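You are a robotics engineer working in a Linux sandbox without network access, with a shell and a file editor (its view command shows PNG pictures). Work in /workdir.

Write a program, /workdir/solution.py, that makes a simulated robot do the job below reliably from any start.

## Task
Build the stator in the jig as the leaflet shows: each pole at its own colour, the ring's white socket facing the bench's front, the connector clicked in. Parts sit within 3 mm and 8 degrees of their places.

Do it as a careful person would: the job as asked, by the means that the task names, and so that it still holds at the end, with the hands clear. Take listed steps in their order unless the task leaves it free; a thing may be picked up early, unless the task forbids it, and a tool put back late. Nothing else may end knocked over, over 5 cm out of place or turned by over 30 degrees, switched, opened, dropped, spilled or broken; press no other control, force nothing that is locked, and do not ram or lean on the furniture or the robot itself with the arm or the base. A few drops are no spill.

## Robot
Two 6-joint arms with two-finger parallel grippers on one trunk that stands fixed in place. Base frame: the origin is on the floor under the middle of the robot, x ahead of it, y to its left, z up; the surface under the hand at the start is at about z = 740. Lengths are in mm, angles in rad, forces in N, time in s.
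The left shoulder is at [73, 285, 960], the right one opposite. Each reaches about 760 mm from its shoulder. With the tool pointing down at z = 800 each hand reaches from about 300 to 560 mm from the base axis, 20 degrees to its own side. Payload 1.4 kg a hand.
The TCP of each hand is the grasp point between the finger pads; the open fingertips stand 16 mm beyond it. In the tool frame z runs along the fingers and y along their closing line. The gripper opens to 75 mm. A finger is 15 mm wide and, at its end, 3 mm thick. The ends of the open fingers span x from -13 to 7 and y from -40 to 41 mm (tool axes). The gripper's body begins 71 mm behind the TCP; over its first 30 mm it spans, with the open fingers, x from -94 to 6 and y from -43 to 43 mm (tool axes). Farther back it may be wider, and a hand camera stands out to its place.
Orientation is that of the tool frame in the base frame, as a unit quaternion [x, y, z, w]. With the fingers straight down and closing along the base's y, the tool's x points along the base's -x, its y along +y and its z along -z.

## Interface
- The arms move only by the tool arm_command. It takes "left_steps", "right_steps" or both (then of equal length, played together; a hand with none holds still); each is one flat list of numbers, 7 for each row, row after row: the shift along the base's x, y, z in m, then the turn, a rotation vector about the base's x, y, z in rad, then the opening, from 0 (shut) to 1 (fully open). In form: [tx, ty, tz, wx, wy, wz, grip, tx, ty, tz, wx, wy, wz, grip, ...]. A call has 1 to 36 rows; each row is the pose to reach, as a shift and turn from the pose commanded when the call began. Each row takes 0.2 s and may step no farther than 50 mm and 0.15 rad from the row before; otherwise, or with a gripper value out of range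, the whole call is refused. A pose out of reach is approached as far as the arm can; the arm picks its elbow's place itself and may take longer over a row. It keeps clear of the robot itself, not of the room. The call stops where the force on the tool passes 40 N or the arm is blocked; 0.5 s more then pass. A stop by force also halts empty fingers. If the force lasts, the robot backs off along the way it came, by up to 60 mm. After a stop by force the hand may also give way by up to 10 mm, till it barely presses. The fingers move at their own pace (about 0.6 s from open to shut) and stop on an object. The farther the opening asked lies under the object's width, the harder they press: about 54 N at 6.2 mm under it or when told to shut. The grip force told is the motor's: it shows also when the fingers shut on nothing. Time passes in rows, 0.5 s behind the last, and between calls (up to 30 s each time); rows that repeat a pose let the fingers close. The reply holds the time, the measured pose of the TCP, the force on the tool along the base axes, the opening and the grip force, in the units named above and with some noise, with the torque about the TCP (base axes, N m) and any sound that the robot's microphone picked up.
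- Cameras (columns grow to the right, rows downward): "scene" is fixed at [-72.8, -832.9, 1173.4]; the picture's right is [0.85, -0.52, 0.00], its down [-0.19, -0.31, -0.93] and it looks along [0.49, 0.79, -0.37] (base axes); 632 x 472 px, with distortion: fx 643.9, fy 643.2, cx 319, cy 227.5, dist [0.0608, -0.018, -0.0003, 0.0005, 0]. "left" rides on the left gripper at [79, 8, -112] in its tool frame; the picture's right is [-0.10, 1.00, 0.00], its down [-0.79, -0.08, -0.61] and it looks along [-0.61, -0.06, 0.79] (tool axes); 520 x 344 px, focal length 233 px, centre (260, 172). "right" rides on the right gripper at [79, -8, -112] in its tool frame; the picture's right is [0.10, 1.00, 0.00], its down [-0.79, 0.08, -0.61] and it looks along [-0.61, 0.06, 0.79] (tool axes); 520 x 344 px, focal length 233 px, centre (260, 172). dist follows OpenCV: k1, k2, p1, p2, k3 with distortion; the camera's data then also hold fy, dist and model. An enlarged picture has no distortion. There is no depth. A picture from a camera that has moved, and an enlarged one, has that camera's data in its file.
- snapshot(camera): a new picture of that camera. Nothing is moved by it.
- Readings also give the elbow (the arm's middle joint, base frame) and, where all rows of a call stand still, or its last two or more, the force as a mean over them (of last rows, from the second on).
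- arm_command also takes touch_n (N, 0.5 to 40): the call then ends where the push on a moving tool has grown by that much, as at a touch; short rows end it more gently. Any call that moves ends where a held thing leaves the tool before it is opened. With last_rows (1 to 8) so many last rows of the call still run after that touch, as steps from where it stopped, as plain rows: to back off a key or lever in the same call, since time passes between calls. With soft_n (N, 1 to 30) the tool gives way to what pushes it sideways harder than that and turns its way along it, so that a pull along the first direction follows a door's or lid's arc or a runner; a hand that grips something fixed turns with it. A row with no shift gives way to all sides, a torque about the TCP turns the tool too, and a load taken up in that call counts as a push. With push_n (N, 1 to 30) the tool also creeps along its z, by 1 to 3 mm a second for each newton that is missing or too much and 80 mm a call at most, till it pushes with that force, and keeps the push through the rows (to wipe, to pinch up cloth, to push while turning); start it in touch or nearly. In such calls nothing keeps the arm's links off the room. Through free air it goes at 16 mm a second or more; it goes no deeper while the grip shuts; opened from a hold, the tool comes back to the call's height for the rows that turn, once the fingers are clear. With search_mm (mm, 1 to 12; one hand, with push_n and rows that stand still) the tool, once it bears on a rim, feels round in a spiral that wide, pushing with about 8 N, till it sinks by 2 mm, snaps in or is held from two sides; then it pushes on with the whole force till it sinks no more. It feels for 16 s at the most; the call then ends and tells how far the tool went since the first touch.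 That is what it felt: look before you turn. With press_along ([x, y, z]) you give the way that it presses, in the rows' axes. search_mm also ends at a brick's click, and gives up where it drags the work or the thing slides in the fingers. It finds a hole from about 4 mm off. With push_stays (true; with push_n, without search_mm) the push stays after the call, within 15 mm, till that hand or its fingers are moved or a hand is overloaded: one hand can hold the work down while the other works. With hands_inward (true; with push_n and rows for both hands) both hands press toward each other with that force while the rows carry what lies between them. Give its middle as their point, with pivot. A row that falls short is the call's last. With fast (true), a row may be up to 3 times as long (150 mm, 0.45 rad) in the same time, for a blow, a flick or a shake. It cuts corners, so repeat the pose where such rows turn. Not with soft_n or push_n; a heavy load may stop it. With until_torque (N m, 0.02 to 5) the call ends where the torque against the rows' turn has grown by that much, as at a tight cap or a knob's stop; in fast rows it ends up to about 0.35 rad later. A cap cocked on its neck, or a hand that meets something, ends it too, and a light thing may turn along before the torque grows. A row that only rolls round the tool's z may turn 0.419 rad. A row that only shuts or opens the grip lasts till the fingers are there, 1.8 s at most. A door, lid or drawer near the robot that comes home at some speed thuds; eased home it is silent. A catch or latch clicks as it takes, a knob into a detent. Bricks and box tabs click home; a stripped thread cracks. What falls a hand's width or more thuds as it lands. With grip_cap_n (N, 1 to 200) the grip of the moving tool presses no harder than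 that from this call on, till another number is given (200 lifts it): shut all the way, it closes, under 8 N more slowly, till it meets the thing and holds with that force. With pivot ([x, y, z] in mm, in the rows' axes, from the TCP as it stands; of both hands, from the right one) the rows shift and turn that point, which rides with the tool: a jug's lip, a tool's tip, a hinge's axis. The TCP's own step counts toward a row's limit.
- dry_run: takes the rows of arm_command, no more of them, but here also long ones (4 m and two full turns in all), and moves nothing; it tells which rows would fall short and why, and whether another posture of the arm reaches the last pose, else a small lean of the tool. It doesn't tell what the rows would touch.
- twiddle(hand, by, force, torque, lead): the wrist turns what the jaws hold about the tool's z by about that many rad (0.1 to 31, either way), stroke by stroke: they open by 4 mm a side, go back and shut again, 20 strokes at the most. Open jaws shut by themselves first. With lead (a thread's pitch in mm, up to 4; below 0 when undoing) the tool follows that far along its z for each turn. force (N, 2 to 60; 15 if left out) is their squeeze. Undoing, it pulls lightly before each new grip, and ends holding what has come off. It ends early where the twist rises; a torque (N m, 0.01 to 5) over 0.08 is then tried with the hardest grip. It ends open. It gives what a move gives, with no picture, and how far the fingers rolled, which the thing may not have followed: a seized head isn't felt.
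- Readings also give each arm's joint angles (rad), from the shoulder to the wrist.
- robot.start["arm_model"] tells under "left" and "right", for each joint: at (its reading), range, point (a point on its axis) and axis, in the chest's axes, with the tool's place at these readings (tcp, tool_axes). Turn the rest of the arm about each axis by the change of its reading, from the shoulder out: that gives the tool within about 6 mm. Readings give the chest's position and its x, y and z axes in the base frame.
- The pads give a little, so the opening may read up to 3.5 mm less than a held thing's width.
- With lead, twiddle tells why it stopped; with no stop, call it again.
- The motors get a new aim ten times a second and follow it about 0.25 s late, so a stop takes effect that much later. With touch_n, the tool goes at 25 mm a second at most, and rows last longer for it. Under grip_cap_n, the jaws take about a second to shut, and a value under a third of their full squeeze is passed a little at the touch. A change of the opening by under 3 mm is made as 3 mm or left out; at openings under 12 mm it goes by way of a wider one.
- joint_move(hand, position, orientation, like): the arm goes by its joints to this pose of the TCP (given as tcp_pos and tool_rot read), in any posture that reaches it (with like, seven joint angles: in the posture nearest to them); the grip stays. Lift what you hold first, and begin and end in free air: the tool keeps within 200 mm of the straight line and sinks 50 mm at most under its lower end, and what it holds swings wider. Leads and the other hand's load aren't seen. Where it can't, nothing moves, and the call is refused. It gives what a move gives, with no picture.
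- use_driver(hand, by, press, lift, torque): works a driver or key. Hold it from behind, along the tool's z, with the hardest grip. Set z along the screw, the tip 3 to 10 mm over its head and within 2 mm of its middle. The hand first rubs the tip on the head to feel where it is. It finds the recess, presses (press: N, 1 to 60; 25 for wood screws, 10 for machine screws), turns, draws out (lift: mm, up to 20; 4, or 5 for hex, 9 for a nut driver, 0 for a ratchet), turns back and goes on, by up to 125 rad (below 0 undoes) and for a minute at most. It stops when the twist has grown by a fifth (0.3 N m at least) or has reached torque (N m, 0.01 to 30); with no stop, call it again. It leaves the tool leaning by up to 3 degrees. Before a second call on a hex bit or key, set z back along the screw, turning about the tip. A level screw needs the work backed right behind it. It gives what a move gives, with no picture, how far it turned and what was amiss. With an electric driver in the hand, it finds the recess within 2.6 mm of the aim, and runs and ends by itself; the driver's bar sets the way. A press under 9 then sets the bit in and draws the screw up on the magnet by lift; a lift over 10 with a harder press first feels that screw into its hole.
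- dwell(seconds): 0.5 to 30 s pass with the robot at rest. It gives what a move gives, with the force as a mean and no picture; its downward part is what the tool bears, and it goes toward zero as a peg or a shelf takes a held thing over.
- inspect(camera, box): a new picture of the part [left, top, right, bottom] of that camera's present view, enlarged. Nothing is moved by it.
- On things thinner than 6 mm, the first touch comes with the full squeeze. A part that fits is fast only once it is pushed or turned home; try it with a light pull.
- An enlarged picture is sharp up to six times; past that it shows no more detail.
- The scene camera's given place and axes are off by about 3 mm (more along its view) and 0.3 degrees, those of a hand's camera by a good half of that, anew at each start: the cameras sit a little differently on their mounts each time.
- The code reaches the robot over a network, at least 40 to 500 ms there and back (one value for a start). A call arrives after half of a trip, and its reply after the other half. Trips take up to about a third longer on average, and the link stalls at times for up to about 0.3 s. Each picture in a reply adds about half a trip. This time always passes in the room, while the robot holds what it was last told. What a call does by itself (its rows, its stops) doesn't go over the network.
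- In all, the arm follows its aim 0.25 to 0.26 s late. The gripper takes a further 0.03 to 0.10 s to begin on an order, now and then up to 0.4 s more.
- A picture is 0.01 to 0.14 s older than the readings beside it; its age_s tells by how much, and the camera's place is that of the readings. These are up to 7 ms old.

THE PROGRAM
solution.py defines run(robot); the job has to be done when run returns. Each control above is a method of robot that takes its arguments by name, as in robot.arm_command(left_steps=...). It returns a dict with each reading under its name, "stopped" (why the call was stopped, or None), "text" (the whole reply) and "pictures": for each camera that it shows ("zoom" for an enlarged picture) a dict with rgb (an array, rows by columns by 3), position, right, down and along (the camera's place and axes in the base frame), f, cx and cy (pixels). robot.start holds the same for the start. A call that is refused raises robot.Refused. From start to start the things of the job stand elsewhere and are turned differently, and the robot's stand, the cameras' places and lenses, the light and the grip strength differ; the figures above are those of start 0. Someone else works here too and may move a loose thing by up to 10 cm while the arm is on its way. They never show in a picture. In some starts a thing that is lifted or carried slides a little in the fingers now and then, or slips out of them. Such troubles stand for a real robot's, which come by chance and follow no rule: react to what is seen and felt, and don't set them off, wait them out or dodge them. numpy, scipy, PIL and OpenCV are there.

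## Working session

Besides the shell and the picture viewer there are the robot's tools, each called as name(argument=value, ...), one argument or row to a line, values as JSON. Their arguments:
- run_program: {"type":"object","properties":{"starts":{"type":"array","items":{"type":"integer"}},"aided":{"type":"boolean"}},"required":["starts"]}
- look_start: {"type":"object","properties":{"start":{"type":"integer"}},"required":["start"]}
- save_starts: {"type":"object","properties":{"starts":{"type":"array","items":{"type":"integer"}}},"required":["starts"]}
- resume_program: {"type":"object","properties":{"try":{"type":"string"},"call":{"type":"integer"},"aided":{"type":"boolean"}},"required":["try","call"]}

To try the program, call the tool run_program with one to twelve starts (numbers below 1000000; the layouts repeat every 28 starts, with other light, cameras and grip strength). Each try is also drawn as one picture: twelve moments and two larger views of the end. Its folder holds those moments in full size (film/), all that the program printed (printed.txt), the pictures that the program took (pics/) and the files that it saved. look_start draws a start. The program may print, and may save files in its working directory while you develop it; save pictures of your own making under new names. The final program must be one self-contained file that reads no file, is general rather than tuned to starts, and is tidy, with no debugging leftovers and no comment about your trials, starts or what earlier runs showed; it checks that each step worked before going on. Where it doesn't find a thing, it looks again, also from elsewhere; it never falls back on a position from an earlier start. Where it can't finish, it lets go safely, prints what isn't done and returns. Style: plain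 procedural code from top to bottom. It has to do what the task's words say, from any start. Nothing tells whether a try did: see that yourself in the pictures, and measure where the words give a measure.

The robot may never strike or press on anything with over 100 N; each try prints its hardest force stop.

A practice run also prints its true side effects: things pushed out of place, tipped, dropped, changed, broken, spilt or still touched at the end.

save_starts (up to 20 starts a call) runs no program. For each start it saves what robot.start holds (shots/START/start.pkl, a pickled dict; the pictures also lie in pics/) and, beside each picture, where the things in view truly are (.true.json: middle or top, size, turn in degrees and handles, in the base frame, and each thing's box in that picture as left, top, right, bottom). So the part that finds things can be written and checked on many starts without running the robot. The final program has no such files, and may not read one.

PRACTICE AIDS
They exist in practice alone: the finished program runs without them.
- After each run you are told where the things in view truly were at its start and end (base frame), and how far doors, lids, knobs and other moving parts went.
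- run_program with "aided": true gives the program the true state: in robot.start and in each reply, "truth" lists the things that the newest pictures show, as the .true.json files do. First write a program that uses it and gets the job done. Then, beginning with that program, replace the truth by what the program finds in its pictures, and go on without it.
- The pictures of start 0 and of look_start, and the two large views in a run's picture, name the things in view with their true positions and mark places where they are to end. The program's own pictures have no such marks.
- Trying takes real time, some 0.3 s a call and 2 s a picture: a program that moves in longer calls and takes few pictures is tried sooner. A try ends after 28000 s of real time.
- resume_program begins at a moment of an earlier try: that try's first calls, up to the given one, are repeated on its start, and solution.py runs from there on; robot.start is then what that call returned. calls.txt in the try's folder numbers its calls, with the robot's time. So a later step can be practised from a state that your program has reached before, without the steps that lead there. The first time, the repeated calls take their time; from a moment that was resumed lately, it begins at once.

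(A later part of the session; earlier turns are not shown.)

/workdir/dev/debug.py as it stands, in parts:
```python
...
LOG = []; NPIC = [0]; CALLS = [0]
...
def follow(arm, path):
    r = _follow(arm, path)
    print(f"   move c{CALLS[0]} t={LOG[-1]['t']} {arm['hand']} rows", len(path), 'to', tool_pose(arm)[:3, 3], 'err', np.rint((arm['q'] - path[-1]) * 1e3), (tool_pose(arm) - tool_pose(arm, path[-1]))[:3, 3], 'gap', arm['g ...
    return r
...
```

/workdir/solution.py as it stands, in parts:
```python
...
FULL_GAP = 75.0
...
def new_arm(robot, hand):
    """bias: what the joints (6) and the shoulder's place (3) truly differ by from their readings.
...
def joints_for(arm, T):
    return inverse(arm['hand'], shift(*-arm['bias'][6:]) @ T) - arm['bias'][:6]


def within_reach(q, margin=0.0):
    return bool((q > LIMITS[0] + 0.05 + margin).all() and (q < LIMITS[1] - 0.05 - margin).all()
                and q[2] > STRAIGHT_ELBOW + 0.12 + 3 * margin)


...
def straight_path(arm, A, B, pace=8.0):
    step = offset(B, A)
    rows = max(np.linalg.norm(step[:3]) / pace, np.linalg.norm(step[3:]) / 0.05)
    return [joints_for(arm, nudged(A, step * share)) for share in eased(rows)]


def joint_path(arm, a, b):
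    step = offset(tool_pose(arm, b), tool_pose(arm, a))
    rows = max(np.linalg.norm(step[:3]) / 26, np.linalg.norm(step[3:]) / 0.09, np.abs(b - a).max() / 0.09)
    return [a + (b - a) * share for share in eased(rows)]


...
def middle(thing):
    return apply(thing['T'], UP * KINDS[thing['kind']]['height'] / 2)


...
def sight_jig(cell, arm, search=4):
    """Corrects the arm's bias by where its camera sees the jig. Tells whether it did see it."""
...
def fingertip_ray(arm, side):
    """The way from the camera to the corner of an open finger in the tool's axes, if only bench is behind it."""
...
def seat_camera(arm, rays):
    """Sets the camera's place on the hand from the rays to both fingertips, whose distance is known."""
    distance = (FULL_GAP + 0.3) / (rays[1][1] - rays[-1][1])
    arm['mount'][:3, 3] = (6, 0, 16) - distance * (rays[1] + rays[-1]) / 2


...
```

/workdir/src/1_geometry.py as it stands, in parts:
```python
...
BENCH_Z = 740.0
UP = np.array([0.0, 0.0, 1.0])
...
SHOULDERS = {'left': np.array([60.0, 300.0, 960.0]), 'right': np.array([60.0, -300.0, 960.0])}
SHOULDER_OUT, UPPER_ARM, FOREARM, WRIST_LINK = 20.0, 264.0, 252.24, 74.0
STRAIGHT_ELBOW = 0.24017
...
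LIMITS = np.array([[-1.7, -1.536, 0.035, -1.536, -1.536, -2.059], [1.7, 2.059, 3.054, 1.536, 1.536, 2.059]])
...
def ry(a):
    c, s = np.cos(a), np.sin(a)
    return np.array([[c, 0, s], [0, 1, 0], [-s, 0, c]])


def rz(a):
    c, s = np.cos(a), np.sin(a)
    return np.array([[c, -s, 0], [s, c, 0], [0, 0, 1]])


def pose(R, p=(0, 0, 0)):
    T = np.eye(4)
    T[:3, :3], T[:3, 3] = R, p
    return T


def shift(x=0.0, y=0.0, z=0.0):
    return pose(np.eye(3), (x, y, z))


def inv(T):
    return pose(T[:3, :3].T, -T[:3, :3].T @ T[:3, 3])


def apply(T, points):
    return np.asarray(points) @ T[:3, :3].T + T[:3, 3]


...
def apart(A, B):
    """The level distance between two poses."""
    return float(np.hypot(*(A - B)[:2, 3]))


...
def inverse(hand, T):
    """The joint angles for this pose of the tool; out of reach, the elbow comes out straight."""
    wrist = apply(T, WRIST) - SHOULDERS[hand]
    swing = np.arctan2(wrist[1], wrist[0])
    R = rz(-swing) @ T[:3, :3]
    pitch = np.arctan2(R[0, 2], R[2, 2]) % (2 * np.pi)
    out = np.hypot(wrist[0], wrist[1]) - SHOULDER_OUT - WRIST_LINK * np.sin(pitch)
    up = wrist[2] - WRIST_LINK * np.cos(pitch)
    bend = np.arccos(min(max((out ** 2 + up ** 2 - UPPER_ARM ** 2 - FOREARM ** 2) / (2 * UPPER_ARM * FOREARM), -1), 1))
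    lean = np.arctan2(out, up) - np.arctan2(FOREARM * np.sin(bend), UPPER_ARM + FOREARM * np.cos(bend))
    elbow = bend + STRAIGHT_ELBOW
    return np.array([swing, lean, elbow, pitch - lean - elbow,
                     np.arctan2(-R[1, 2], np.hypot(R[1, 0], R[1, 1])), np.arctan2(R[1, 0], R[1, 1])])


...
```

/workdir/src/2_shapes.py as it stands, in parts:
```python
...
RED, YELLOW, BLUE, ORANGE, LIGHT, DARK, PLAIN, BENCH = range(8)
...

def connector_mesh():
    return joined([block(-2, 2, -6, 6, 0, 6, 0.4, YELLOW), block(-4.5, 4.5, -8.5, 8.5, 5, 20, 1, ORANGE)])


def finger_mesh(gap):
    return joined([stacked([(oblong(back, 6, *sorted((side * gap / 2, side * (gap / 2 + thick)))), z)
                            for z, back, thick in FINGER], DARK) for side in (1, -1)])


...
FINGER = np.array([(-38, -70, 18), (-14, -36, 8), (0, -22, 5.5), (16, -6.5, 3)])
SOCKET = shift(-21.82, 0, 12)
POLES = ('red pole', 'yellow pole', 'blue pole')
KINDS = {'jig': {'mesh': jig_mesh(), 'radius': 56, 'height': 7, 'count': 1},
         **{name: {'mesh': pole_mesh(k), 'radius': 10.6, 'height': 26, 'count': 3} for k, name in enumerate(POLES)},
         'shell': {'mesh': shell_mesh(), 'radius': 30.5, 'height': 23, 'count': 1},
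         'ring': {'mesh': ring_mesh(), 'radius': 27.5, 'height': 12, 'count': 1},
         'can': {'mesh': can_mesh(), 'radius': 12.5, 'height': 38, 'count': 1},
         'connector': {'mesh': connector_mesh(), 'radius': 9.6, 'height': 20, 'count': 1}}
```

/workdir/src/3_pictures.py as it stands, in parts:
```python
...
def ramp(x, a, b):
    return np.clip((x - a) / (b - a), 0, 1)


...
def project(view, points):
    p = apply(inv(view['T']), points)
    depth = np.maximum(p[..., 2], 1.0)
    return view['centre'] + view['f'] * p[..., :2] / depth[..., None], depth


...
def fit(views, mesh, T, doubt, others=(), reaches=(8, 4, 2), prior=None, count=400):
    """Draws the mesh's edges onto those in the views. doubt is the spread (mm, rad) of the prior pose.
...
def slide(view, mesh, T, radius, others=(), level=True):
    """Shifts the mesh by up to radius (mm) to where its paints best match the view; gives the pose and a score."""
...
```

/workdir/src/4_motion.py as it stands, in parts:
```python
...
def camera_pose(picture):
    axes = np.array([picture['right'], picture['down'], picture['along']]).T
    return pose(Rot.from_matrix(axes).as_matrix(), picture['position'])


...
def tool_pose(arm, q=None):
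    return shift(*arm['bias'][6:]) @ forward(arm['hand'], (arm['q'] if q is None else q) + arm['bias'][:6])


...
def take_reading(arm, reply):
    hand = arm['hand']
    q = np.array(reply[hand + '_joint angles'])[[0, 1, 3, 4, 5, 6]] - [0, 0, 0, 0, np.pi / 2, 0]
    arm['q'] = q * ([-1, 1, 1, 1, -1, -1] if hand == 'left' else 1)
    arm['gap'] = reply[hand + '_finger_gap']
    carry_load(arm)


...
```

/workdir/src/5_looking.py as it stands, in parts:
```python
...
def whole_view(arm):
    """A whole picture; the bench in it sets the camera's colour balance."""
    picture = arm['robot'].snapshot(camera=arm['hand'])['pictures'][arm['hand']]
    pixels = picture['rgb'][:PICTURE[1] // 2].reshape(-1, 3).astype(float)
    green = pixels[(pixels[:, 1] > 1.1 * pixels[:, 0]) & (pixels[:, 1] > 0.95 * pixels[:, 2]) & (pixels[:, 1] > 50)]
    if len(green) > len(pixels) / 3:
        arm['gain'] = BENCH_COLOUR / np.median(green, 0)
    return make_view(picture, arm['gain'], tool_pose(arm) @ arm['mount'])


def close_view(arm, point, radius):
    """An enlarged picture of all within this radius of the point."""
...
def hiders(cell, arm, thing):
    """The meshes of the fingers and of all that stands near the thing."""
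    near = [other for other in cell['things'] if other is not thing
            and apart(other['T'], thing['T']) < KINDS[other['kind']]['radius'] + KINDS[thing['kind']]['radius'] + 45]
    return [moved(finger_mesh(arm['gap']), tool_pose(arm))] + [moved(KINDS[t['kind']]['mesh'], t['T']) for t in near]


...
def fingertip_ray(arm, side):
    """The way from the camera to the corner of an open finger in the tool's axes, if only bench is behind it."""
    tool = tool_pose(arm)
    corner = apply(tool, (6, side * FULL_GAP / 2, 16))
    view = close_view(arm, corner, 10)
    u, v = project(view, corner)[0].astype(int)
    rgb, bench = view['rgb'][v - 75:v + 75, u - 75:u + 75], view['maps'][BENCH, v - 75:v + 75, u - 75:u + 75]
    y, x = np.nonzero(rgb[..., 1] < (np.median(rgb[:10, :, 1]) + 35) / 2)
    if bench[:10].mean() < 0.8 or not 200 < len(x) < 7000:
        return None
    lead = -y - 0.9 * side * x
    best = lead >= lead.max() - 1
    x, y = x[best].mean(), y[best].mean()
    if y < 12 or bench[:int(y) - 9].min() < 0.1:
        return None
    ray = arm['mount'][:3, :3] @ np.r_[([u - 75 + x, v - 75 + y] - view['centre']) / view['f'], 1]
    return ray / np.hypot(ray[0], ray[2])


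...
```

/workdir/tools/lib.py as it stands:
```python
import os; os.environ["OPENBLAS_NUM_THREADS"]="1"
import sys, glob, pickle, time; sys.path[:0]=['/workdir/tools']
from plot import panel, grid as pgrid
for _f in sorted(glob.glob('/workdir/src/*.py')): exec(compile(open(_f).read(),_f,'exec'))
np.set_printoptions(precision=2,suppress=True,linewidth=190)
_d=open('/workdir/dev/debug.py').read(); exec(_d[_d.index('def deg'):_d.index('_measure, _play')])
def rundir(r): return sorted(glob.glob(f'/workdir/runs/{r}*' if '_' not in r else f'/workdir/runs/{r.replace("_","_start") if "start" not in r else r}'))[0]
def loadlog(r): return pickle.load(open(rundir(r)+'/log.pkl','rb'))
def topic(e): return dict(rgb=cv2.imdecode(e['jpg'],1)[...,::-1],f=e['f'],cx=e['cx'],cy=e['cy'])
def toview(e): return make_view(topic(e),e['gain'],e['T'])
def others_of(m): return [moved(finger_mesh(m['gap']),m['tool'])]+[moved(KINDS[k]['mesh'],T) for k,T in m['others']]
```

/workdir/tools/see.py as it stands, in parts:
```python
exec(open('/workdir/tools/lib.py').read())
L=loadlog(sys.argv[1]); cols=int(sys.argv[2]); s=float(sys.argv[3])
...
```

View /workdir/tmp/a.png

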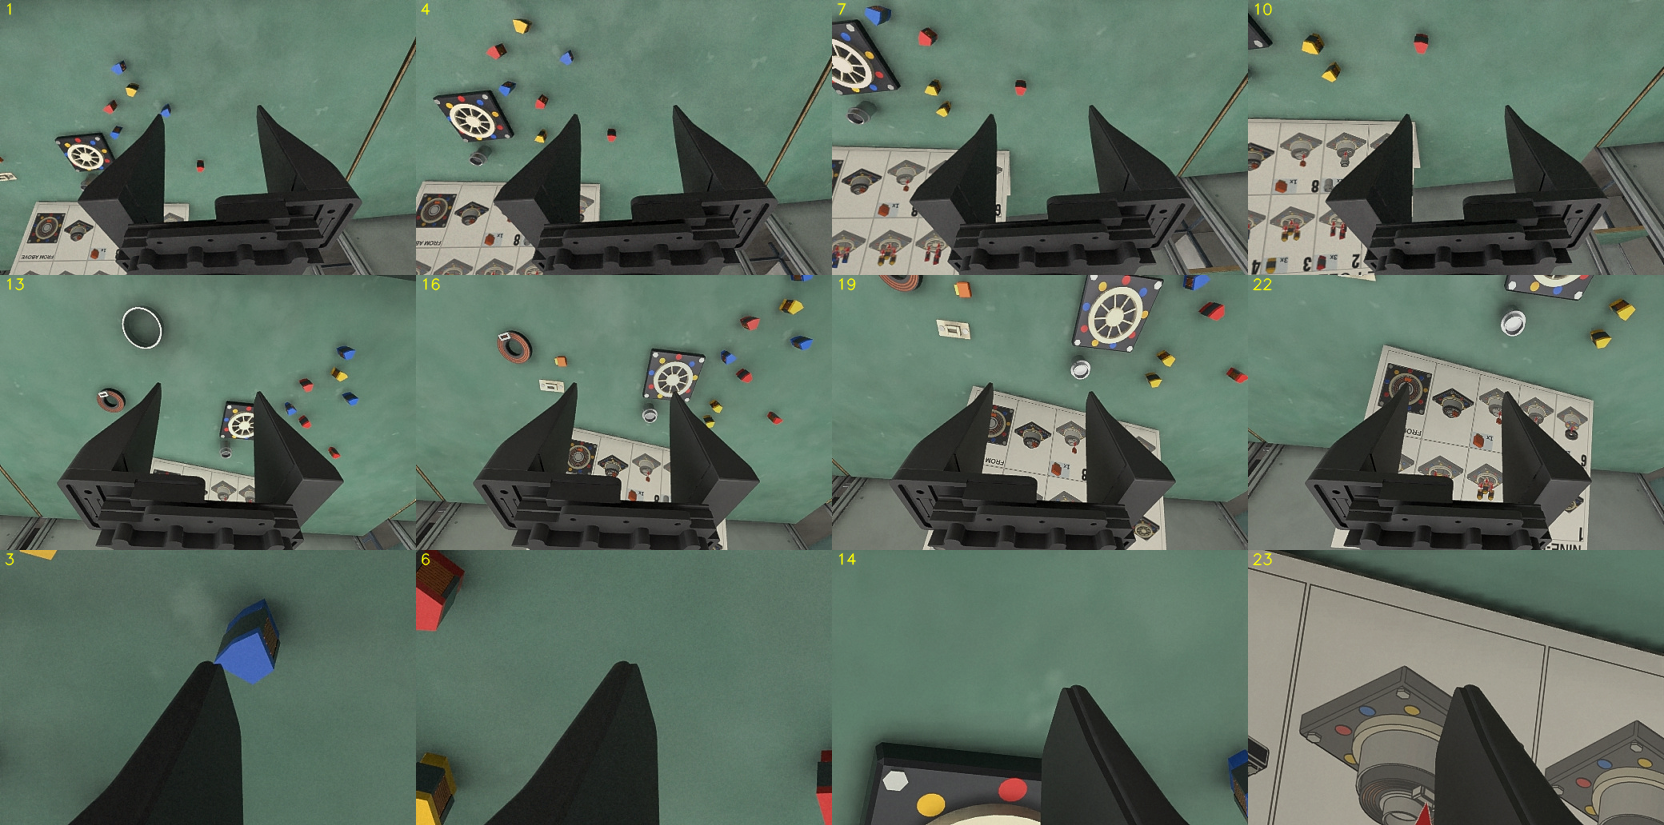

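```bash
cd /workdir && sed -i 's/200 < len(x) < 7000/200 < len(x) < 11000/' src/5_looking.py && cat > src/6_finding.py <<'E'
# ---------------------------------------------------------------- finding things on the bench

GRID = np.stack(np.meshgrid(np.arange(100, 800, 2.0), np.arange(-640, 640, 2.0), indexing='ij'), -1)
# How each kind looks from above: a height, and there rings of (paint, inner radius, outer radius, weight).
LOOKS = {'jig': (20, [(LIGHT, 29, 36, 0.7), (LIGHT, 0, 11, 0.3), (LIGHT, 39, 48, -1), (BENCH, 0, 48, -1)]),
         **{name: (24, [(k, 0, 6, 1), (k, 12, 16, -1)]) for k, name in enumerate(POLES)},
         'shell': (23, [(LIGHT, 28, 31, 2), (LIGHT, 21, 25, -1), (LIGHT, 34, 38, -1), (LIGHT, 0, 20, -2)]),
         'ring': (12, [(ORANGE, 18, 26, 1.3), (DARK, 14, 27, 0.6), (DARK, 34, 39, -0.6), (BENCH, 15, 26, -0.5)]),
         'can': (33, [(LIGHT, 0, 15, 1), (DARK, 0, 15, 0.6), (LIGHT, 22, 27, -1), (DARK, 22, 27, -0.6)]),
         'connector': (12, [(ORANGE, 0, 6, 1), (ORANGE, 15, 20, -1), (DARK, 0, 20, -0.7)])}
# The ways, in a kind's own axes, that may point up when it rests, and by how much it is then raised off the bench.
RESTS = {'jig': [(UP, 0)], 'shell': [(UP, 0)], 'ring': [(UP, 0)],
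         **{name: [(UP, 0), ((0.341, 0.94, 0), 0), ((0.341, -0.94, 0), 0), ((-0.986, 0.168, 0), 0),
                   ((-0.986, -0.168, 0), 0), ((1, 0, 0), 0)] for name in POLES},
         'can': [(UP, 0), ((0.993, 0, 0.12), 0)],
         'connector': [(UP, 4), ((1, 0, 0), 0), ((0, 1, 0), 0)]}
TURNS = {'jig': 36, 'ring': 20}


def from_above(view, images, height):
    """The images laid onto the grid, as if all in them were this high above the bench."""
    uv, depth = project(view, np.dstack([GRID, np.full(GRID.shape[:2], BENCH_Z + height)]))
    uv = np.where(depth[..., None] < 430, uv, -9).astype(np.float32)
    return [cv2.remap(image[:240], uv[..., 0], uv[..., 1], cv2.INTER_LINEAR) for image in images]


def ring_mean(image, inner, outer):
    steps = np.arange(-(outer // 2) - 1, outer // 2 + 2) * 2
    r = np.hypot(*np.meshgrid(steps, steps))
    kernel = ramp(r, inner - 1, inner + 1) * ramp(r, outer + 1, outer - 1)
    return cv2.filter2D(image, -1, kernel / kernel.sum())


def likely_places(view, kind, least=0.25):
    """Points where the view may show a thing of this kind, the likeliest first."""
    height, rings = LOOKS[kind]
    *maps, seen = from_above(view, [*view['maps'], np.ones_like(view['maps'][0])], height)
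    radius = KINDS[kind]['radius']
    score = sum(weight * ring_mean(maps[paint], inner, outer) for paint, inner, outer, weight in rings)
    around = ring_mean(maps[BENCH], radius + 8, radius + 18) / (ring_mean(seen, radius + 8, radius + 18) + 0.01)
    score *= ramp(around, 0.2, 0.45) * ramp(ring_mean(seen, 0, radius), 0.8, 1)
    peaks = np.argwhere((score == cv2.dilate(score, np.ones((13, 13)))) & (score > least))
    peaks = sorted(map(tuple, peaks), key=lambda at: -score[at])
    return [np.r_[GRID[at], BENCH_Z + height] for at in peaks]


def resting(kind, up, lift, place, yaw):
    """The pose of a thing whose middle is over this place on the bench."""
    R = rz(yaw) @ Rot.align_vectors([UP], [up])[0].as_matrix()
    bottom = (KINDS[kind]['mesh']['faces'] @ R[2]).min()
    return pose(R, np.r_[place[:2] - R[:2, 2] * KINDS[kind]['height'] / 2, BENCH_Z + lift - bottom])


def identify(cell, arm, kind, place):
    """Looks closely for a thing of this kind near the place, at any turn; gives it, or None."""
    view, mesh = close_view(arm, place, KINDS[kind]['radius'] + 22), KINDS[kind]['mesh']
    others = hiders(cell, arm, {'kind': kind, 'T': shift(*place)})
    best, best_T = 0.0, None
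    for up, lift in RESTS[kind]:
        turns = 1 if kind in ('shell', 'can') and up[2] == 1 else TURNS.get(kind, 14)
        guesses = [slide(view, mesh, resting(kind, up, lift, place, 2 * np.pi * k / turns), 14, others)
                   for k in range(turns)]
        for T, score in sorted(guesses, key=lambda guess: -guess[1])[:3]:
            if score > 0.15:
                T, quality = fit([view], mesh, T, [10, 10, 3, 0.03, 0.03, 0.3], others, (5, 4, 3, 2))
                if quality > best:
                    best, best_T = quality, T
        if best > 0.7 and kind != 'connector':
            break
    return {'kind': kind, 'T': best_T, 'seat': None} if best > 0.55 else None


def of_kind(cell, kind):
    return [thing for thing in cell['things'] if thing['kind'] == kind]


def covered(cell, view, point):
    """Whether a known thing shows at this point of the view."""
    ray = point - view['T'][:3, 3]
    for thing in cell['things']:
        kind = KINDS[thing['kind']]
        axis = apply(thing['T'], np.outer([0.15, 0.5, 0.9], UP * kind['height'])) - view['T'][:3, 3]
        if np.linalg.norm(np.cross(axis, ray), axis=1).min() < (kind['radius'] + 5) * np.linalg.norm(ray):
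            return True
    return False


def find_missing(cell, arm, view, kinds):
    """Adds to the known things those of these kinds that the view shows."""
    for kind in kinds:
        if len(of_kind(cell, kind)) >= KINDS[kind]['count']:
            continue
        misses = 0
        for place in likely_places(view, kind):
            if misses < 2 and len(of_kind(cell, kind)) < KINDS[kind]['count'] and not covered(cell, view, place):
                thing = identify(cell, arm, kind, place)
                if thing and all(apart(thing['T'], other['T']) > 15 for other in of_kind(cell, kind)):
                    cell['things'].append(thing)
                else:
                    misses += 1


E
cat > tmp/t.py <<'E'
exec(open('tools/lib.py').read()); import json
N={'red wound pole':'red pole','yellow wound pole':'yellow pole','blue wound pole':'blue pole','stator shell':'shell','bus ring':'ring','rotor can':'can','phase connector':'connector'}
class R:
    def __init__(s,p): s.p=p
    def snapshot(s,camera): return {'pictures':s.p}
import collections
st=collections.defaultdict(list); ims=[]
t0=time.time()
for i in range(14):
    s=pickle.load(open(f'shots/{i}/start.pkl','rb'))
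    for h in ('left','right'):
        arm=dict(robot=R(s['pictures']),hand=h,bias=np.zeros(9),load=None,gain=np.ones(3)); take_reading(arm,s); arm['mount']=inv(tool_pose(arm))@camera_pose(s['pictures'][h])
        v=whole_view(arm); tr=json.load(open(f'shots/{i}/pics/000_{h}.true.json'))['things']
        im=np.clip(v['rgb'],0,255).astype(np.uint8)[:250].copy()
        for k in KINDS:
            for j,p in enumerate(likely_places(v,k)):
                u=project(v,p)[0]
                if k in ('jig','shell','ring','can','connector'): cv2.putText(im,k[:2]+str(j),(int(u[0])+8,int(u[1])+{'ca':10,'sh':-10}.get(k[:2],0)),0,0.4,(255,255,0),1,16)
                else: cv2.circle(im,(int(u[0]),int(u[1])),10,(255,255,255),1,16)
        ims.append(im)
print(time.time()-t0)
pgrid(ims[1:28:2][:12],3,'tmp/a.png')
E
python3 tmp/t.py
```

```text
11.324069261550903
```

View /workdir/tmp/a.png

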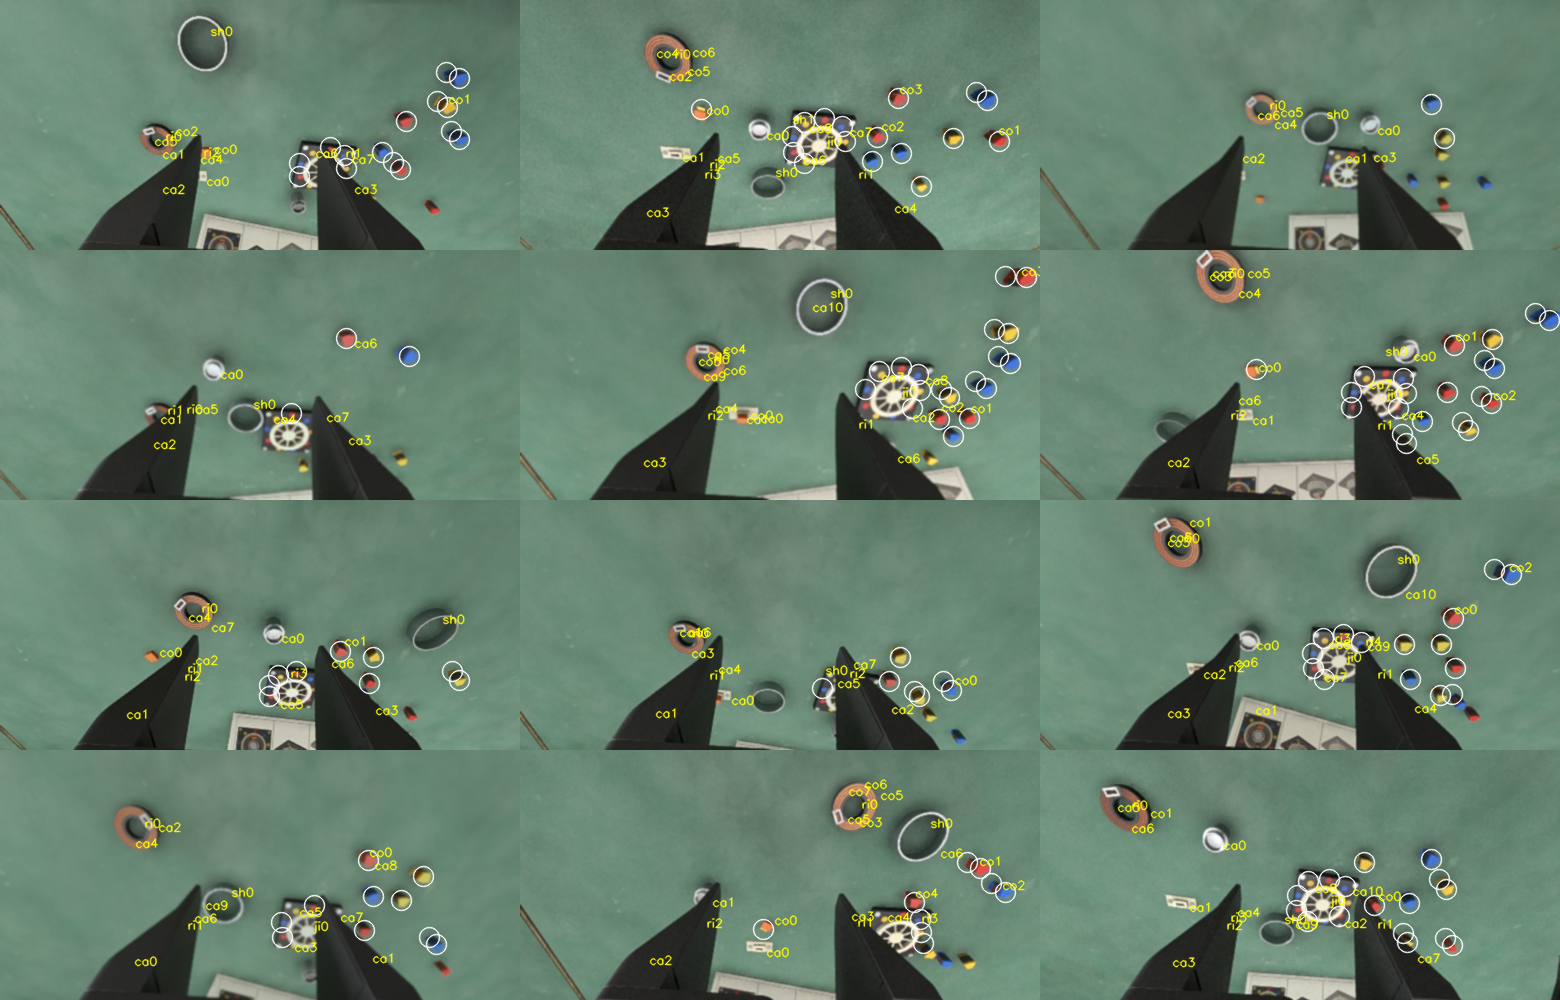

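```bash
cd /workdir && python3 - <<'E'
import re
s=open('src/6_finding.py').read()
a=s.index("# The ways, in a kind's own axes"); b=s.index("def from_above")
s=s[:a]+"TURNS = {'jig': 36, 'ring': 20}\n\n\n"+s[b:]
s=s.replace('''def from_above(view, images, height):
    """The images laid onto the grid, as if all in them were this high above the bench."""
    uv, depth = project(view, np.dstack([GRID, np.full(GRID.shape[:2], BENCH_Z + height)]))
    uv = np.where(depth[..., None] < 430, uv, -9).astype(np.float32)
    return [cv2.remap(image[:240], uv[..., 0], uv[..., 1], cv2.INTER_LINEAR) for image in images]
''','''def from_above(arm, view, height):
    """The paint maps laid onto the grid, as if all in them were this high; last, a map of what is in sight."""
    hand = np.zeros(view['maps'][0].shape, np.float32)
    for face in project(view, apply(tool_pose(arm), finger_mesh(arm['gap'])['faces']))[0]:
        cv2.fillConvexPoly(hand, face.astype(np.int32), 1)
    hand[235:] = 1
    free = 1 - cv2.dilate(hand, np.ones((13, 13)))
    uv, depth = project(view, np.dstack([GRID, np.full(GRID.shape[:2], BENCH_Z + height)]))
    uv = np.where(depth[..., None] < 430, uv, -9).astype(np.float32)
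    return [cv2.remap(image, uv[..., 0], uv[..., 1], cv2.INTER_LINEAR) for image in [*view['maps'] * free, free]]
''').replace("def likely_places(view, kind, least=0.25)","def likely_places(arm, view, kind)").replace("(score > least)","(score > 0.25)").replace("from_above(view, [*view['maps'], np.ones_like(view['maps'][0])], height)","from_above(arm, view, height)").replace("likely_places(view, kind):","likely_places(arm, view, kind):")
s=s.replace("def resting(kind, up, lift, place, yaw)","def resting(kind, rest, place, yaw)").replace("[UP], [up])","[UP], [rest['up']])").replace("BENCH_Z + lift - bottom","BENCH_Z + rest['raised'] - bottom")
s=s.replace("for up, lift in RESTS[kind]","for rest in RESTS[kind]").replace("and up[2] == 1","and rest['up'] is UP").replace("resting(kind, up, lift,","resting(kind, rest,")
open('src/6_finding.py','w').write(s)
s=open('src/2_shapes.py').read()
s+='''def rest_way(up, axes, point, depth, width, raised=0):
    """One way for a thing to rest, in its own axes, and how it is then gripped: along one of the axes,
    to this depth under the point."""
    return {'up': up, 'axes': axes, 'point': np.array(point), 'depth': depth, 'width': width, 'raised': raised}


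ROUND = [rz(a)[0] for a in np.radians(range(0, 180, 15))]
LYING_POLE = ([rest_way((0.341, 0.94 * s, 0), [(0.986, -0.168 * s, 0)], (0.2, 4.6 * s, 19), 8, 15) for s in (1, -1)]
              + [rest_way((-0.986, 0.168 * s, 0), [(0.168 * s, 0.986, 0)], (-3, 1.4 * s, 19), 8.7, 17) for s in (1, -1)]
              + [rest_way((1, 0, 0), [(0, 1, 0)], (7, 0, 19), 9, 18)])
RESTS = {'jig': [rest_way(UP, [], (0, 0, 0), 0, 0)],
         **{name: [rest_way(UP, [(1, 0, 0)], (-0.2, 0, 26), depth, 14.4)] + LYING_POLE
            for name, depth in zip(POLES, (8, 5, 5))},
         'shell': [rest_way(UP, ROUND, (0, 0, 23), 12, 61)],
         'ring': [rest_way(UP, ROUND, (0, 0, 12), 7.5, 55)],
         'can': [rest_way(UP, ROUND, (0, 0, 38), 8, 25), rest_way((0.993, 0, 0.12), [(0, 1, 0)], (5, 0, 27.6), 11, 31)],
         'connector': [rest_way(UP, [(0, 1, 0)], (0, 0, 20), 9, 17, raised=4),
                       rest_way((1, 0, 0), [(0, 1, 0)], (4.5, 0, 14.5), 7.5, 17),
                       rest_way((0, 1, 0), [(1, 0, 0)], (0, 8.5, 14), 11, 9)]}


'''
open('src/2_shapes.py','w').write(s)
s=open('src/1_geometry.py').read()
s=s.replace("""    bend = np.arccos(min(max((out ** 2 + up ** 2 - UPPER_ARM ** 2 - FOREARM ** 2) / (2 * UPPER_ARM * FOREARM), -1), 1))
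""","""    cosine = (out ** 2 + up ** 2 - UPPER_ARM ** 2 - FOREARM ** 2) / (2 * UPPER_ARM * FOREARM)
    bend = np.arccos(min(max(cosine, -1), 0.995))
""").replace("the elbow comes out straight","the elbow comes out nearly straight")
open('src/1_geometry.py','w').write(s)
E
cat > src/7_planning.py <<'E'
# ---------------------------------------------------------------- keeping clear and choosing grasps

STAND_X, STAND_Y, STAND_TOP = 172, 450, 865
LEAFLET_SLOPE = 1.9
PARKED = {'left': np.array([0.7, -0.2, 1.9, 1.3, 0, 0]), 'right': np.array([-0.7, -0.2, 1.9, 1.3, 0, 0])}
# Points (x, z) on the outline of a finger, and points on the gripper's body and on its camera, in the tool's frame.
FINGER_RIM = np.array([(6, 16), (0, 16), (-6.5, 16), (6, 6), (6, -6), (6, -20), (6, -38), (6, -55), (-15, 7), (-24, -2),
                       (-33, -11), (-43, -20), (-53, -28), (-63, -34), (-74, -40), (-86, -44)])
HAND_BODY = np.array([*itertools.product((-94, -70, -44, -20, 6), range(-50, 51, 20), (-71, -100)),
                      *itertools.product((62, 80, 98), (-24, 0, 24), (-100, -118, -136))])
PAD = np.array([(x, 0, z) for z in np.arange(16, -10, -0.5) for x in np.arange(6, z - 23, -0.5)])


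def map_ground(cell):
    """Heights to keep above. Whatever isn't bare bench or a known part may be the leaflet, which leans back."""
    strange = cv2.morphologyEx(np.uint8(cell['bare'] < 0.5), cv2.MORPH_OPEN, np.ones((3, 3)))
    for thing in cell['things']:
        strange[np.linalg.norm(GRID - middle(thing)[:2], axis=2) < KINDS[thing['kind']]['radius'] + 18] = 0
    depth = 2 * cv2.distanceTransform(cv2.dilate(strange, np.ones((5, 5))), cv2.DIST_L2, 3)
    cell['ground'] = BENCH_Z + np.minimum(LEAFLET_SLOPE * depth, 270) * (GRID[..., 0] > 400)
    on_jig = np.abs((GRID - cell['jig']['T'][:2, 3]) @ cell['jig']['T'][:2, :2]).max(2) < 53
    cell['ground'][on_jig] = cell['jig']['T'][2, 3] + 9
    cell['ground'][(GRID[..., 0] < STAND_X) & (np.abs(GRID[..., 1]) < STAND_Y)] = STAND_TOP


def posts(cell, without):
    """Upright cylinders (x, y, radius, top) round all parts but one."""
    found = [(0, 0, 0, 0)]
    for thing in cell['things']:
        kind, T = KINDS[thing['kind']], thing['T']
        if thing is without or thing is cell['jig']:
            continue
        if thing['seat'] is not None:
            found.append((*T[:2, 3], kind['radius'], T[2, 3] + kind['height'] - 1))
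            if thing['kind'] == 'ring':
                found.append((*(T @ SOCKET)[:2, 3], 10, T[2, 3] + 17))
        elif T[2, 2] > 0.9:
            found.append((*T[:2, 3], kind['radius'] + 6, BENCH_Z + kind['height'] + 7))
        else:
            found.append((*middle(thing)[:2], kind['height'] / 2 + 9, BENCH_Z + 2 * kind['radius'] + 4))
    return np.array(found, float)


def headroom(cell, points, obstacles):
    """How far the points stay above the ground and the obstacles."""
    at = np.clip((points[:, :2] - GRID[0, 0]) // 2, 0, np.array(GRID.shape[:2]) - 1).astype(int)
    over = np.linalg.norm(points[:, None, :2] - obstacles[:, :2], axis=2) < obstacles[:, 2]
    return (points[:, 2] - np.maximum(cell['ground'][at[:, 0], at[:, 1]], (over * obstacles[:, 3]).max(1))).min()


def hand_points(gap):
    x, z = FINGER_RIM.T
    outside = gap / 2 + np.interp(z, FINGER[:, 0], FINGER[:, 2])
    return np.vstack([np.c_[x, side * y, z] for side in (1, -1) for y in (outside, np.full(len(z), gap / 2))]
                     + [HAND_BODY])


def travel(cell, arm, T):
    """Takes the hand and its load to a pose: up as far as needed, across, and down."""
    here, points, obstacles = tool_pose(arm), hand_points(arm['opening']), posts(cell, arm['load']) + [0, 0, 10, 0]
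    if arm['load']:
        points = np.vstack([points, apply(arm['load']['in hand'], KINDS[arm['load']['kind']]['mesh']['faces'][::5, 0])])
    for level in np.arange(0, 160, 10) + min(here[2, 3], T[2, 3]):
        a, b = (shift(z=max(level - X[2, 3], 0)) @ X for X in (here, T))
        across = joint_path(arm, joints_for(arm, a), joints_for(arm, b))
        if all(headroom(cell, apply(tool_pose(arm, q), points), obstacles) > 13 for q in across):
            break
    up, down = (straight_path(arm, A, B, 14) if abs(A[2, 3] - B[2, 3]) > 1 else [] for A, B in ((here, a), (b, T)))
    return follow(arm, np.clip(up + across + down, LIMITS[0] + 0.05, LIMITS[1] - 0.05))


def park(cell, arm):
    if np.abs(arm['q'] - PARKED[arm['hand']]).max() > 0.1:
        travel(cell, arm, tool_pose(arm, PARKED[arm['hand']]))


def take_turn(cell, arm):
    """Gets the other arm out of this one's way."""
    for other in cell['arms']:
        if other is not arm:
            park(cell, other)


def rest_of(thing):
    return max(RESTS[thing['kind']], key=lambda rest: thing['T'][2, :3] @ rest['up'])


def grasps(rest):
    """Ways to take a thing that rests so: the poses of the tool and of the gripped spot, in the thing's frame."""
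    if 'grasps' not in rest:
        rest['grasps'] = []
        for axis, side, lean in itertools.product(rest['axes'], (1, -1), range(-50, 36, 5)):
            y = side * np.array(axis) / np.linalg.norm(axis)
            x = np.cross(rest['up'], y) / np.linalg.norm(np.cross(rest['up'], y))
            spot = pose(np.array([x, y, np.cross(x, y)]).T, rest['point'])
            pad = PAD @ ry(np.radians(lean)).T
            tip = pad[:, 2].max()
            centre = pad[pad[:, 2] > tip - min(rest['depth'], 7), 0].mean()
            tool = spot @ pose(ry(np.radians(lean)), (-centre, 0, rest['depth'] - tip))
            gap = min(rest['width'] + 14, FULL_GAP)
            rest['grasps'].append({'tool': tool, 'spot': spot, 'width': rest['width'], 'depth': rest['depth'],
                                   'gap': gap, 'open': apply(tool, hand_points(gap)),
                                   'ajar': apply(tool, hand_points(rest['width'] + 7))})
    return rest['grasps']


def effort(cell, arm, T, grasp, fingers, obstacles):
    """How awkward this grasp is on a thing at pose T; infinite if it can't be done."""
    tool = T @ grasp['tool']
    q = joints_for(arm, tool)
    if not within_reach(q, 0.06) or not within_reach(joints_for(arm, shift(z=35) @ tool), 0.02):
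        return np.inf
    if headroom(cell, apply(T, grasp[fingers]), obstacles) < 0:
        return np.inf
    return (np.arccos(min(-tool[2, 2], 1)) / 0.4) ** 2 + (0.45 / (q[2] - STRAIGHT_ELBOW)) ** 2 + (q[5] / 2.4) ** 4


def efforts(cell, T, rest, fingers, obstacles):
    """The effort for each arm (rows) and each grasp (columns)."""
    return np.array([[effort(cell, arm, T, grasp, fingers, obstacles) for grasp in grasps(rest)]
                     for arm in cell['arms']])


def as_it_rests(thing):
    """The thing's pose, set level on the bench."""
    rest = rest_of(thing)
    R = thing['T'][:3, :3] @ resting(thing['kind'], rest, np.zeros(2), 0)[:3, :3].T
    return resting(thing['kind'], rest, middle(thing), np.arctan2(R[1, 0], R[0, 0]))


def best_transfer(cell, thing, goals, source=None, rest=None):
    """The easiest way to take the thing to one of these poses in one go: effort, arm, grasp, index of the pose."""
    rest, obstacles = rest or rest_of(thing), posts(cell, thing)
    taking = efforts(cell, as_it_rests(thing) if source is None else source, rest, 'open', obstacles)
    total = np.array([taking + efforts(cell, goal, rest, 'ajar', obstacles) for goal in goals])
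    goal, arm, grasp = np.unravel_index(np.argmin(total), total.shape)
    return total.min(), cell['arms'][arm], grasps(rest)[grasp], goal


E
cat > src/8_survey.py <<'E'
# ---------------------------------------------------------------- surveying

SURVEY = {'left': [(x, 130) for x in (290, 390, 490, 590)], 'right': [(x, -240) for x in (290, 390, 490, 590)]}


def vantage(arm, place, distance):
    """A pose of the tool from which its camera sees this place on the bench clear of the fingers, or None."""
    way = np.subtract(place[:2], SHOULDERS[arm['hand']][:2])
    sight = apply(arm['mount'], np.array([0, -0.4, 0.917]) * distance)
    for lean in np.radians(range(0, 50, 3)):
        R = rz(0.5 * np.arctan2(way[1], way[0])) @ ry(np.pi - lean)
        T = pose(R, np.r_[place[:2], BENCH_Z] - R @ sight)
        if within_reach(joints_for(arm, T), 0.06) and T[2, 3] > BENCH_Z + 100:
            return T
    return None


def calibrate_camera(arm):
    """Finds the fingertips in the camera, unless done before. Tells whether both are known."""
    rays = arm.setdefault('fingertips', {})
    for side in {1, -1} - set(rays):
        ray = fingertip_ray(arm, side)
        if ray is not None:
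            rays[side] = ray
            if len(rays) == 2:
                seat_camera(arm, rays)
    return len(rays) == 2


def look_over(cell, arm, place, distance, kinds):
    """Looks at a place from above, for bare bench and for missing things of these kinds."""
    T = vantage(arm, place, distance)
    if T is not None:
        take_turn(cell, arm)
        arm['opening'] = FULL_GAP
        travel(cell, arm, T)
        view = whole_view(arm)
        cell['bare'] = np.maximum(cell['bare'], from_above(arm, view, 0)[BENCH])
        find_missing(cell, arm, view, kinds)


def find_jig(cell):
    """Finds the jig, and by it the true posture of both arms."""
    left, right = cell['arms']
    for arm, place in ((right, (430, -120)), (right, (500, -200)), (left, (430, 80)), (left, (520, 100)),
                       (right, (320, -150))):
        if not cell['things']:
            look_over(cell, arm, place, 320, ['jig'])
    if not cell['things']:
        raise RuntimeError('the jig was not found')
    cell['jig'] = cell['things'][0]
    cell['jig']['T'] = as_it_rests(cell['jig'])
    for arm in (right, left):
        for distance, aside in ((280, 0), (330, 40), (330, -40), (380, 0)):
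            look_over(cell, arm, middle(cell['jig']) + [0, aside, 0], distance, [])
            if calibrate_camera(arm) and sight_jig(cell, arm, 35) and sight_jig(cell, arm, 8):
                break
        else:
            raise RuntimeError(f"the {arm['hand']} camera could not be set by the jig")


def missing(cell):
    return [kind for kind in KINDS if len(of_kind(cell, kind)) < KINDS[kind]['count']]


def survey(cell):
    """Looks over the whole bench, and again from other places while something is missing."""
    for again, aside in enumerate(((0, 0), (-40, 90), (45, -100))):
        for arm in cell['arms']:
            for place in SURVEY[arm['hand']]:
                if missing(cell) or not again:
                    look_over(cell, arm, np.add(place, aside), 320, missing(cell))
    map_ground(cell)


def set_up(robot):
    arms = [new_arm(robot, hand) for hand in SHOULDERS]
    cell = {'arms': arms, 'things': [], 'jig': None, 'bare': np.zeros(GRID.shape[:2]),
            'ground': np.full(GRID.shape[:2], BENCH_Z + 60)}
    for arm in arms:
        park(cell, arm)
        whole_view(arm)
        calibrate_camera(arm)
    return cell


E
cat > dev/e10.py <<'E'
def run(robot):
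    cell = set_up(robot)
    find_jig(cell)
    cell['bare'][:] = 0
    survey(cell)
    for t in cell['things']:
        T = as_it_rests(t); print(t['kind'], middle(t), round(np.degrees(np.arctan2(T[1, 0], T[0, 0]))), t['T'][2, :3])
    for a in cell['arms']: print(a['bias'] * np.r_[[1e3] * 6, 1, 1, 1], a['mount'][:3, 3])
    LOG.append(dict(kind='cell', things=cell['things'], bare=cell['bare'].astype(np.float16), ground=cell['ground'].astype(np.float32), arms=[{k: v for k, v in a.items() if k != 'robot'} for a in cell['arms']]))
_identify = identify
def identify(cell, arm, kind, place):
    global fit
    _fit = fit; res = []
    def fit(*a, **k):
        r = _fit(*a, **k); res.append(r); return r
    t = time.time()
    r = _identify(cell, arm, kind, place); fit = _fit
    print(f'    #{NPIC[0]} identify', kind, place, r is not None, np.array([q for T, q in res]), round(time.time() - t, 1))
    if res:
        T, q = max(res, key=lambda x: x[1])
        LOG.append(dict(kind='measure', n=NPIC[0], what=kind, place=place, T=T, q=q, tool=tool_pose(arm), gap=arm['gap'], hand=arm['hand'], others=[(t['kind'], t['T'].copy()) for t in cell['things'] if apart(t['T'], T) < 160]))
    return r
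E
cat src/[1-8]_*.py dev/e10.py dev/debug.py > solution.py && python3 -c "exec(open('solution.py').read())"
```

```text
(no output)
```

run_program(
  starts=[0],
)

```text
start 0: the program ran to its end; ended at 62 s after 64 calls; force stops 0; side effects: none; picture: runs/010_start0/film.png
truly, at the start (base frame, mm): red wound pole middle [336.0, -44.0, 753.0], turned -153.0 degrees; yellow wound pole middle [537.0, -32.0, 753.0], turned -158.0 degrees; blue wound pole middle [392.0, -54.0, 753.0], turned 45.0 degrees; red wound pole middle [424.0, -6.0, 753.0], turned -121.0 degrees; yellow wound pole middle [495.0, -32.0, 753.0], turned -24.0 degrees; blue wound pole middle [267.0, -2.0, 753.0], turned -157.0 degrees; red wound pole middle [511.0, 107.0, 753.0], turned 165.0 degrees; yellow wound pole middle [307.0, 7.0, 753.0], turned 156.0 degrees; blue wound pole middle [355.0, 59.0, 753.0], turned -150.0 degrees; stator shell middle [268.0, -348.0, 751.0], turned 92.0 degrees; bus ring middle [422.0, -430.0, 749.0], turned -69.0 degrees; rotor can middle [525.0, -169.0, 759.0], turned 154.0 degrees; phase connector middle [439.0, -352.0, 744.0], turned -173.0 degrees
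truly, at the end (base frame, mm): red wound pole middle [336.0, -44.0, 753.0], turned -153.0 degrees; yellow wound pole middle [537.0, -32.0, 753.0], turned -158.0 degrees; blue wound pole middle [392.0, -54.0, 753.0], turned 45.0 degrees; red wound pole middle [424.0, -6.0, 753.0], turned -121.0 degrees; yellow wound pole middle [495.0, -32.0, 753.0], turned -24.0 degrees; blue wound pole middle [267.0, -2.0, 753.0], turned -157.0 degrees; red wound pole middle [511.0, 107.0, 753.0], turned 165.0 degrees; yellow wound pole middle [307.0, 7.0, 753.0], turned 156.0 degrees; blue wound pole middle [355.0, 59.0, 753.0], turned -150.0 degrees; stator shell middle [268.0, -348.0, 751.0], turned 92.0 degrees; bus ring middle [422.0, -430.0, 749.0], turned -69.0 degrees; rotor can middle [525.0, -169.0, 759.0], turned 154.0 degrees; phase connector middle [439.0, -352.0, 744.0], turned -173.0 degrees; nine-pole stator leaflet middle [726.0, -166.0, 873.0], turned -100.0 degrees
37] 0.5
    #30 identify can [ 462. -324.  773.] False [0.17 0.14] 0.6
    #31 identify can [624.  54. 773.] False [0.07] 0.5
    #32 identify connector [ 422. -330.  752.] True [0.3  0.29 0.21 0.84 0.75 0.66 0.34 0.24 0.22] 0.7
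   move c44 t=41.5 left rows 7 to [468.99 134.99 935.52] err [ 1.  8. -6.  8. -0.  2.] [-0.54  0.77 -1.68] gap 75.0
    #34 identify yellow pole [528. -20. 764.] True [0.9  0.42 0.32] 0.4
    #35 identify can [ 514. -156.  773.] False [0.48 0.09] 0.7
    #36 identify can [ 604. -132.  773.] False [] 0.5
   move c49 t=44.6 left rows 6 to [542.   137.09 930.15] err [ -2.  20. -31.   8.  -4.  -3.] [ 2.82 -1.17 -1.35] gap 75.0
    #38 identify can [660.  58. 773.] False [] 0.5
    #39 identify can [644.  -8. 773.] False [] 0.4
   move c53 t=50.1 left rows 20 to [207.64 428.62 999.92] err [ -2. -16.  13.   9.  -0.   2.] [-4.09 -3.93  0.09] gap 75.0
   move c54 t=53.7 right rows 13 to [ 291.25 -240.03  936.65] err [-6. 18. -1. -3. -4.  0.] [ 0.9  -0.66 -3.56] gap 75.0
    #41 identify shell [ 268. -342.  763.] True [0.77] 0.5
    #42 identify ring [ 420. -428.  752.] True [0.96 0.89 0.89] 0.9
    #43 identify can [ 524. -168.  773.] True [0.76] 0.7
   move c59 t=57.1 right rows 7 to [ 392.5  -239.72  938.58] err [ -2.  19. -18.  10.  -1.  -4.] [ 2.12 -0.33 -1.63] gap 75.0
   move c61 t=59.7 right rows 8 to [ 478.44 -237.89  939.13] err [ 5. -2.  7. -1. -1.  1.] [-1.5   2.23 -0.83] gap 75.0
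   move c63 t=62.1 right rows 6 to [ 550.65 -240.83  938.92] err [  2. -14.  14. -17.   1.   0.] [1.82 0.91 3.  ] gap 75.0
jig [ 446.67 -132.67  758.5 ] -1 [0. 0. 1.]
red pole [325.92 -35.97 754.  ] -155 [0.01 0.01 1.  ]
red pole [503.89 110.05 751.03] 164 [-0.    0.01  1.  ]
red pole [413.97  -0.85 753.4 ] -122 [0.01 0.01 1.  ]
yellow pole [298.81  14.6  752.46] 155 [0.   0.01 1.  ]
yellow pole [485.04 -28.83 752.42] -25 [ 0.   -0.01  1.  ]
blue pole [258.47   7.38 754.82] -159 [0.01 0.01 1.  ]
blue pole [347.27  65.36 753.49] -152 [0.01 0.01 1.  ]
blue pole [382.29 -43.69 753.49] 44 [-0.01 -0.    1.  ]
connector [ 422.57 -343.92  745.42] -84 [ 1.   -0.01 -0.02]
yellow pole [529.65 -21.16 752.31] -159 [0.   0.01 1.  ]
shell [ 267.1 -342.1  753.9] -1 [-0.01 -0.01  1.  ]
ring [ 420.58 -427.03  746.95] 20 [-0.01 -0.    1.  ]
can [ 526.81 -168.33  759.07] 1 [ 0. -0.  1.]
[20.8   9.78  8.46 53.05 -3.59 31.73  7.11  2.85  0.02] [  77.63    5.89 -112.18]
[ 3.63  3.14 -5.23 35.46  8.2   5.51 10.48  7.58  0.5 ] [  78.78   -8.79 -110.09]
wall 60 cpu 6 calls 64
```

```bash
cd /workdir && head -32 runs/010_start0/printed.txt | cut -c1-170
```

```text
   move c3 t=5.1 left rows 20 to [ 219.11  434.05 1002.77] err [ -5. -13.   9.  -8.  -7.  -3.] [-0.43 -0.33  0.2 ] gap 75.0
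   move c7 t=8.5 right rows 11 to [ 219.03 -435.08 1004.5 ] err [-0. -9. -1. -1.  5. -0.] [-0.51 -0.71  1.93] gap 75.0
   move c11 t=13.2 right rows 17 to [ 421.02 -124.04  937.2 ] err [-0.  5. -2.  5. -1.  0.] [-0.78 -0.32 -1.16] gap 75.0
    #8 identify jig [ 448. -132.  760.] True [0.89 0.69 0.64] 1.2
   move c14 t=16.1 right rows 5 to [ 458.55 -130.86  898.71] err [ 1.  7. -9.  4.  2.  1.] [ 0.59  0.25 -1.05] gap 75.0
   move c17 t=18.2 right rows 5 to [424.45 -99.4  946.03] err [ 1.  1.  3. -2. -3.  1.] [-0.76  0.77 -0.98] gap 75.0
    #13 jig q=0.90 [ 1.28 -0.07 -1.31  1.32 -1.56  0.14] 
    #14 jig q=0.87 [ 0.09  0.    0.11 -0.04  0.08  0.02] 
   move c22 t=23.1 right rows 17 to [ 225.68 -423.81 1005.02] err [ -0.  -8.   2. -12.   0.  -2.] [ 1.57 -1.47  0.8 ] gap 75.0
   move c23 t=29.1 left rows 25 to [ 402.93 -117.36  892.53] err [-4.  4. -7. -9. -3. -7.] [ 0.48 -3.97  0.2 ] gap 75.0
    #16 jig q=0.88 [ -1.75 -31.79  13.55  -3.84  -2.2    0.44] 
    #17 jig q=0.86 [-0.74  0.1   1.03 -0.09  0.09  0.  ] 
   move c27 t=33.5 left rows 15 to [290.43 131.12 940.03] err [ 0. -1. -6.  7. -4.  6.] [0.49 0.78 1.73] gap 75.0
    #19 identify red pole [326. -36. 764.] True [0.88 0.44 0.4 ] 0.4
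    #20 identify red pole [502. 110. 764.] True [1.   0.5  0.56] 0.4
    #21 identify red pole [416.   4. 764.] True [0.98 0.49 0.55] 0.4
    #22 identify yellow pole [298.  16. 764.] True [0.88 0.37 0.44] 0.5
    #23 identify yellow pole [484. -28. 764.] True [0.89 0.46 0.46] 0.6
    #24 identify blue pole [258.   6. 764.] True [0.91 0.4  0.44] 0.5
    #25 identify blue pole [346.  66. 764.] True [0.89 0.52 0.53] 0.4
    #26 identify can [140. -64. 773.] False [] 0.5
    #27 identify can [632. 290. 773.] False [] 0.4
   move c38 t=37.9 left rows 8 to [389.72 131.52 935.46] err [ 3. 12. -5.  6.  1.  5.] [-0.19  1.18 -2.84] gap 75.0
    #29 identify blue pole [382. -44. 764.] True [0.93 0.51 0.37] 0.5
    #30 identify can [ 462. -324.  773.] False [0.17 0.14] 0.6
    #31 identify can [624.  54. 773.] False [0.07] 0.5
    #32 identify connector [ 422. -330.  752.] True [0.3  0.29 0.21 0.84 0.75 0.66 0.34 0.24 0.22] 0.7
   move c44 t=41.5 left rows 7 to [468.99 134.99 935.52] err [ 1.  8. -6.  8. -0.  2.] [-0.54  0.77 -1.68] gap 75.0
    #34 identify yellow pole [528. -20. 764.] True [0.9  0.42 0.32] 0.4
    #35 identify can [ 514. -156.  773.] False [0.48 0.09] 0.7
    #36 identify can [ 604. -132.  773.] False [] 0.5
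   move c49 t=44.6 left rows 6 to [542.   137.09 930.15] err [ -2.  20. -31.   8.  -4.  -3.] [ 2.82 -1.17 -1.35] gap 75.0
```

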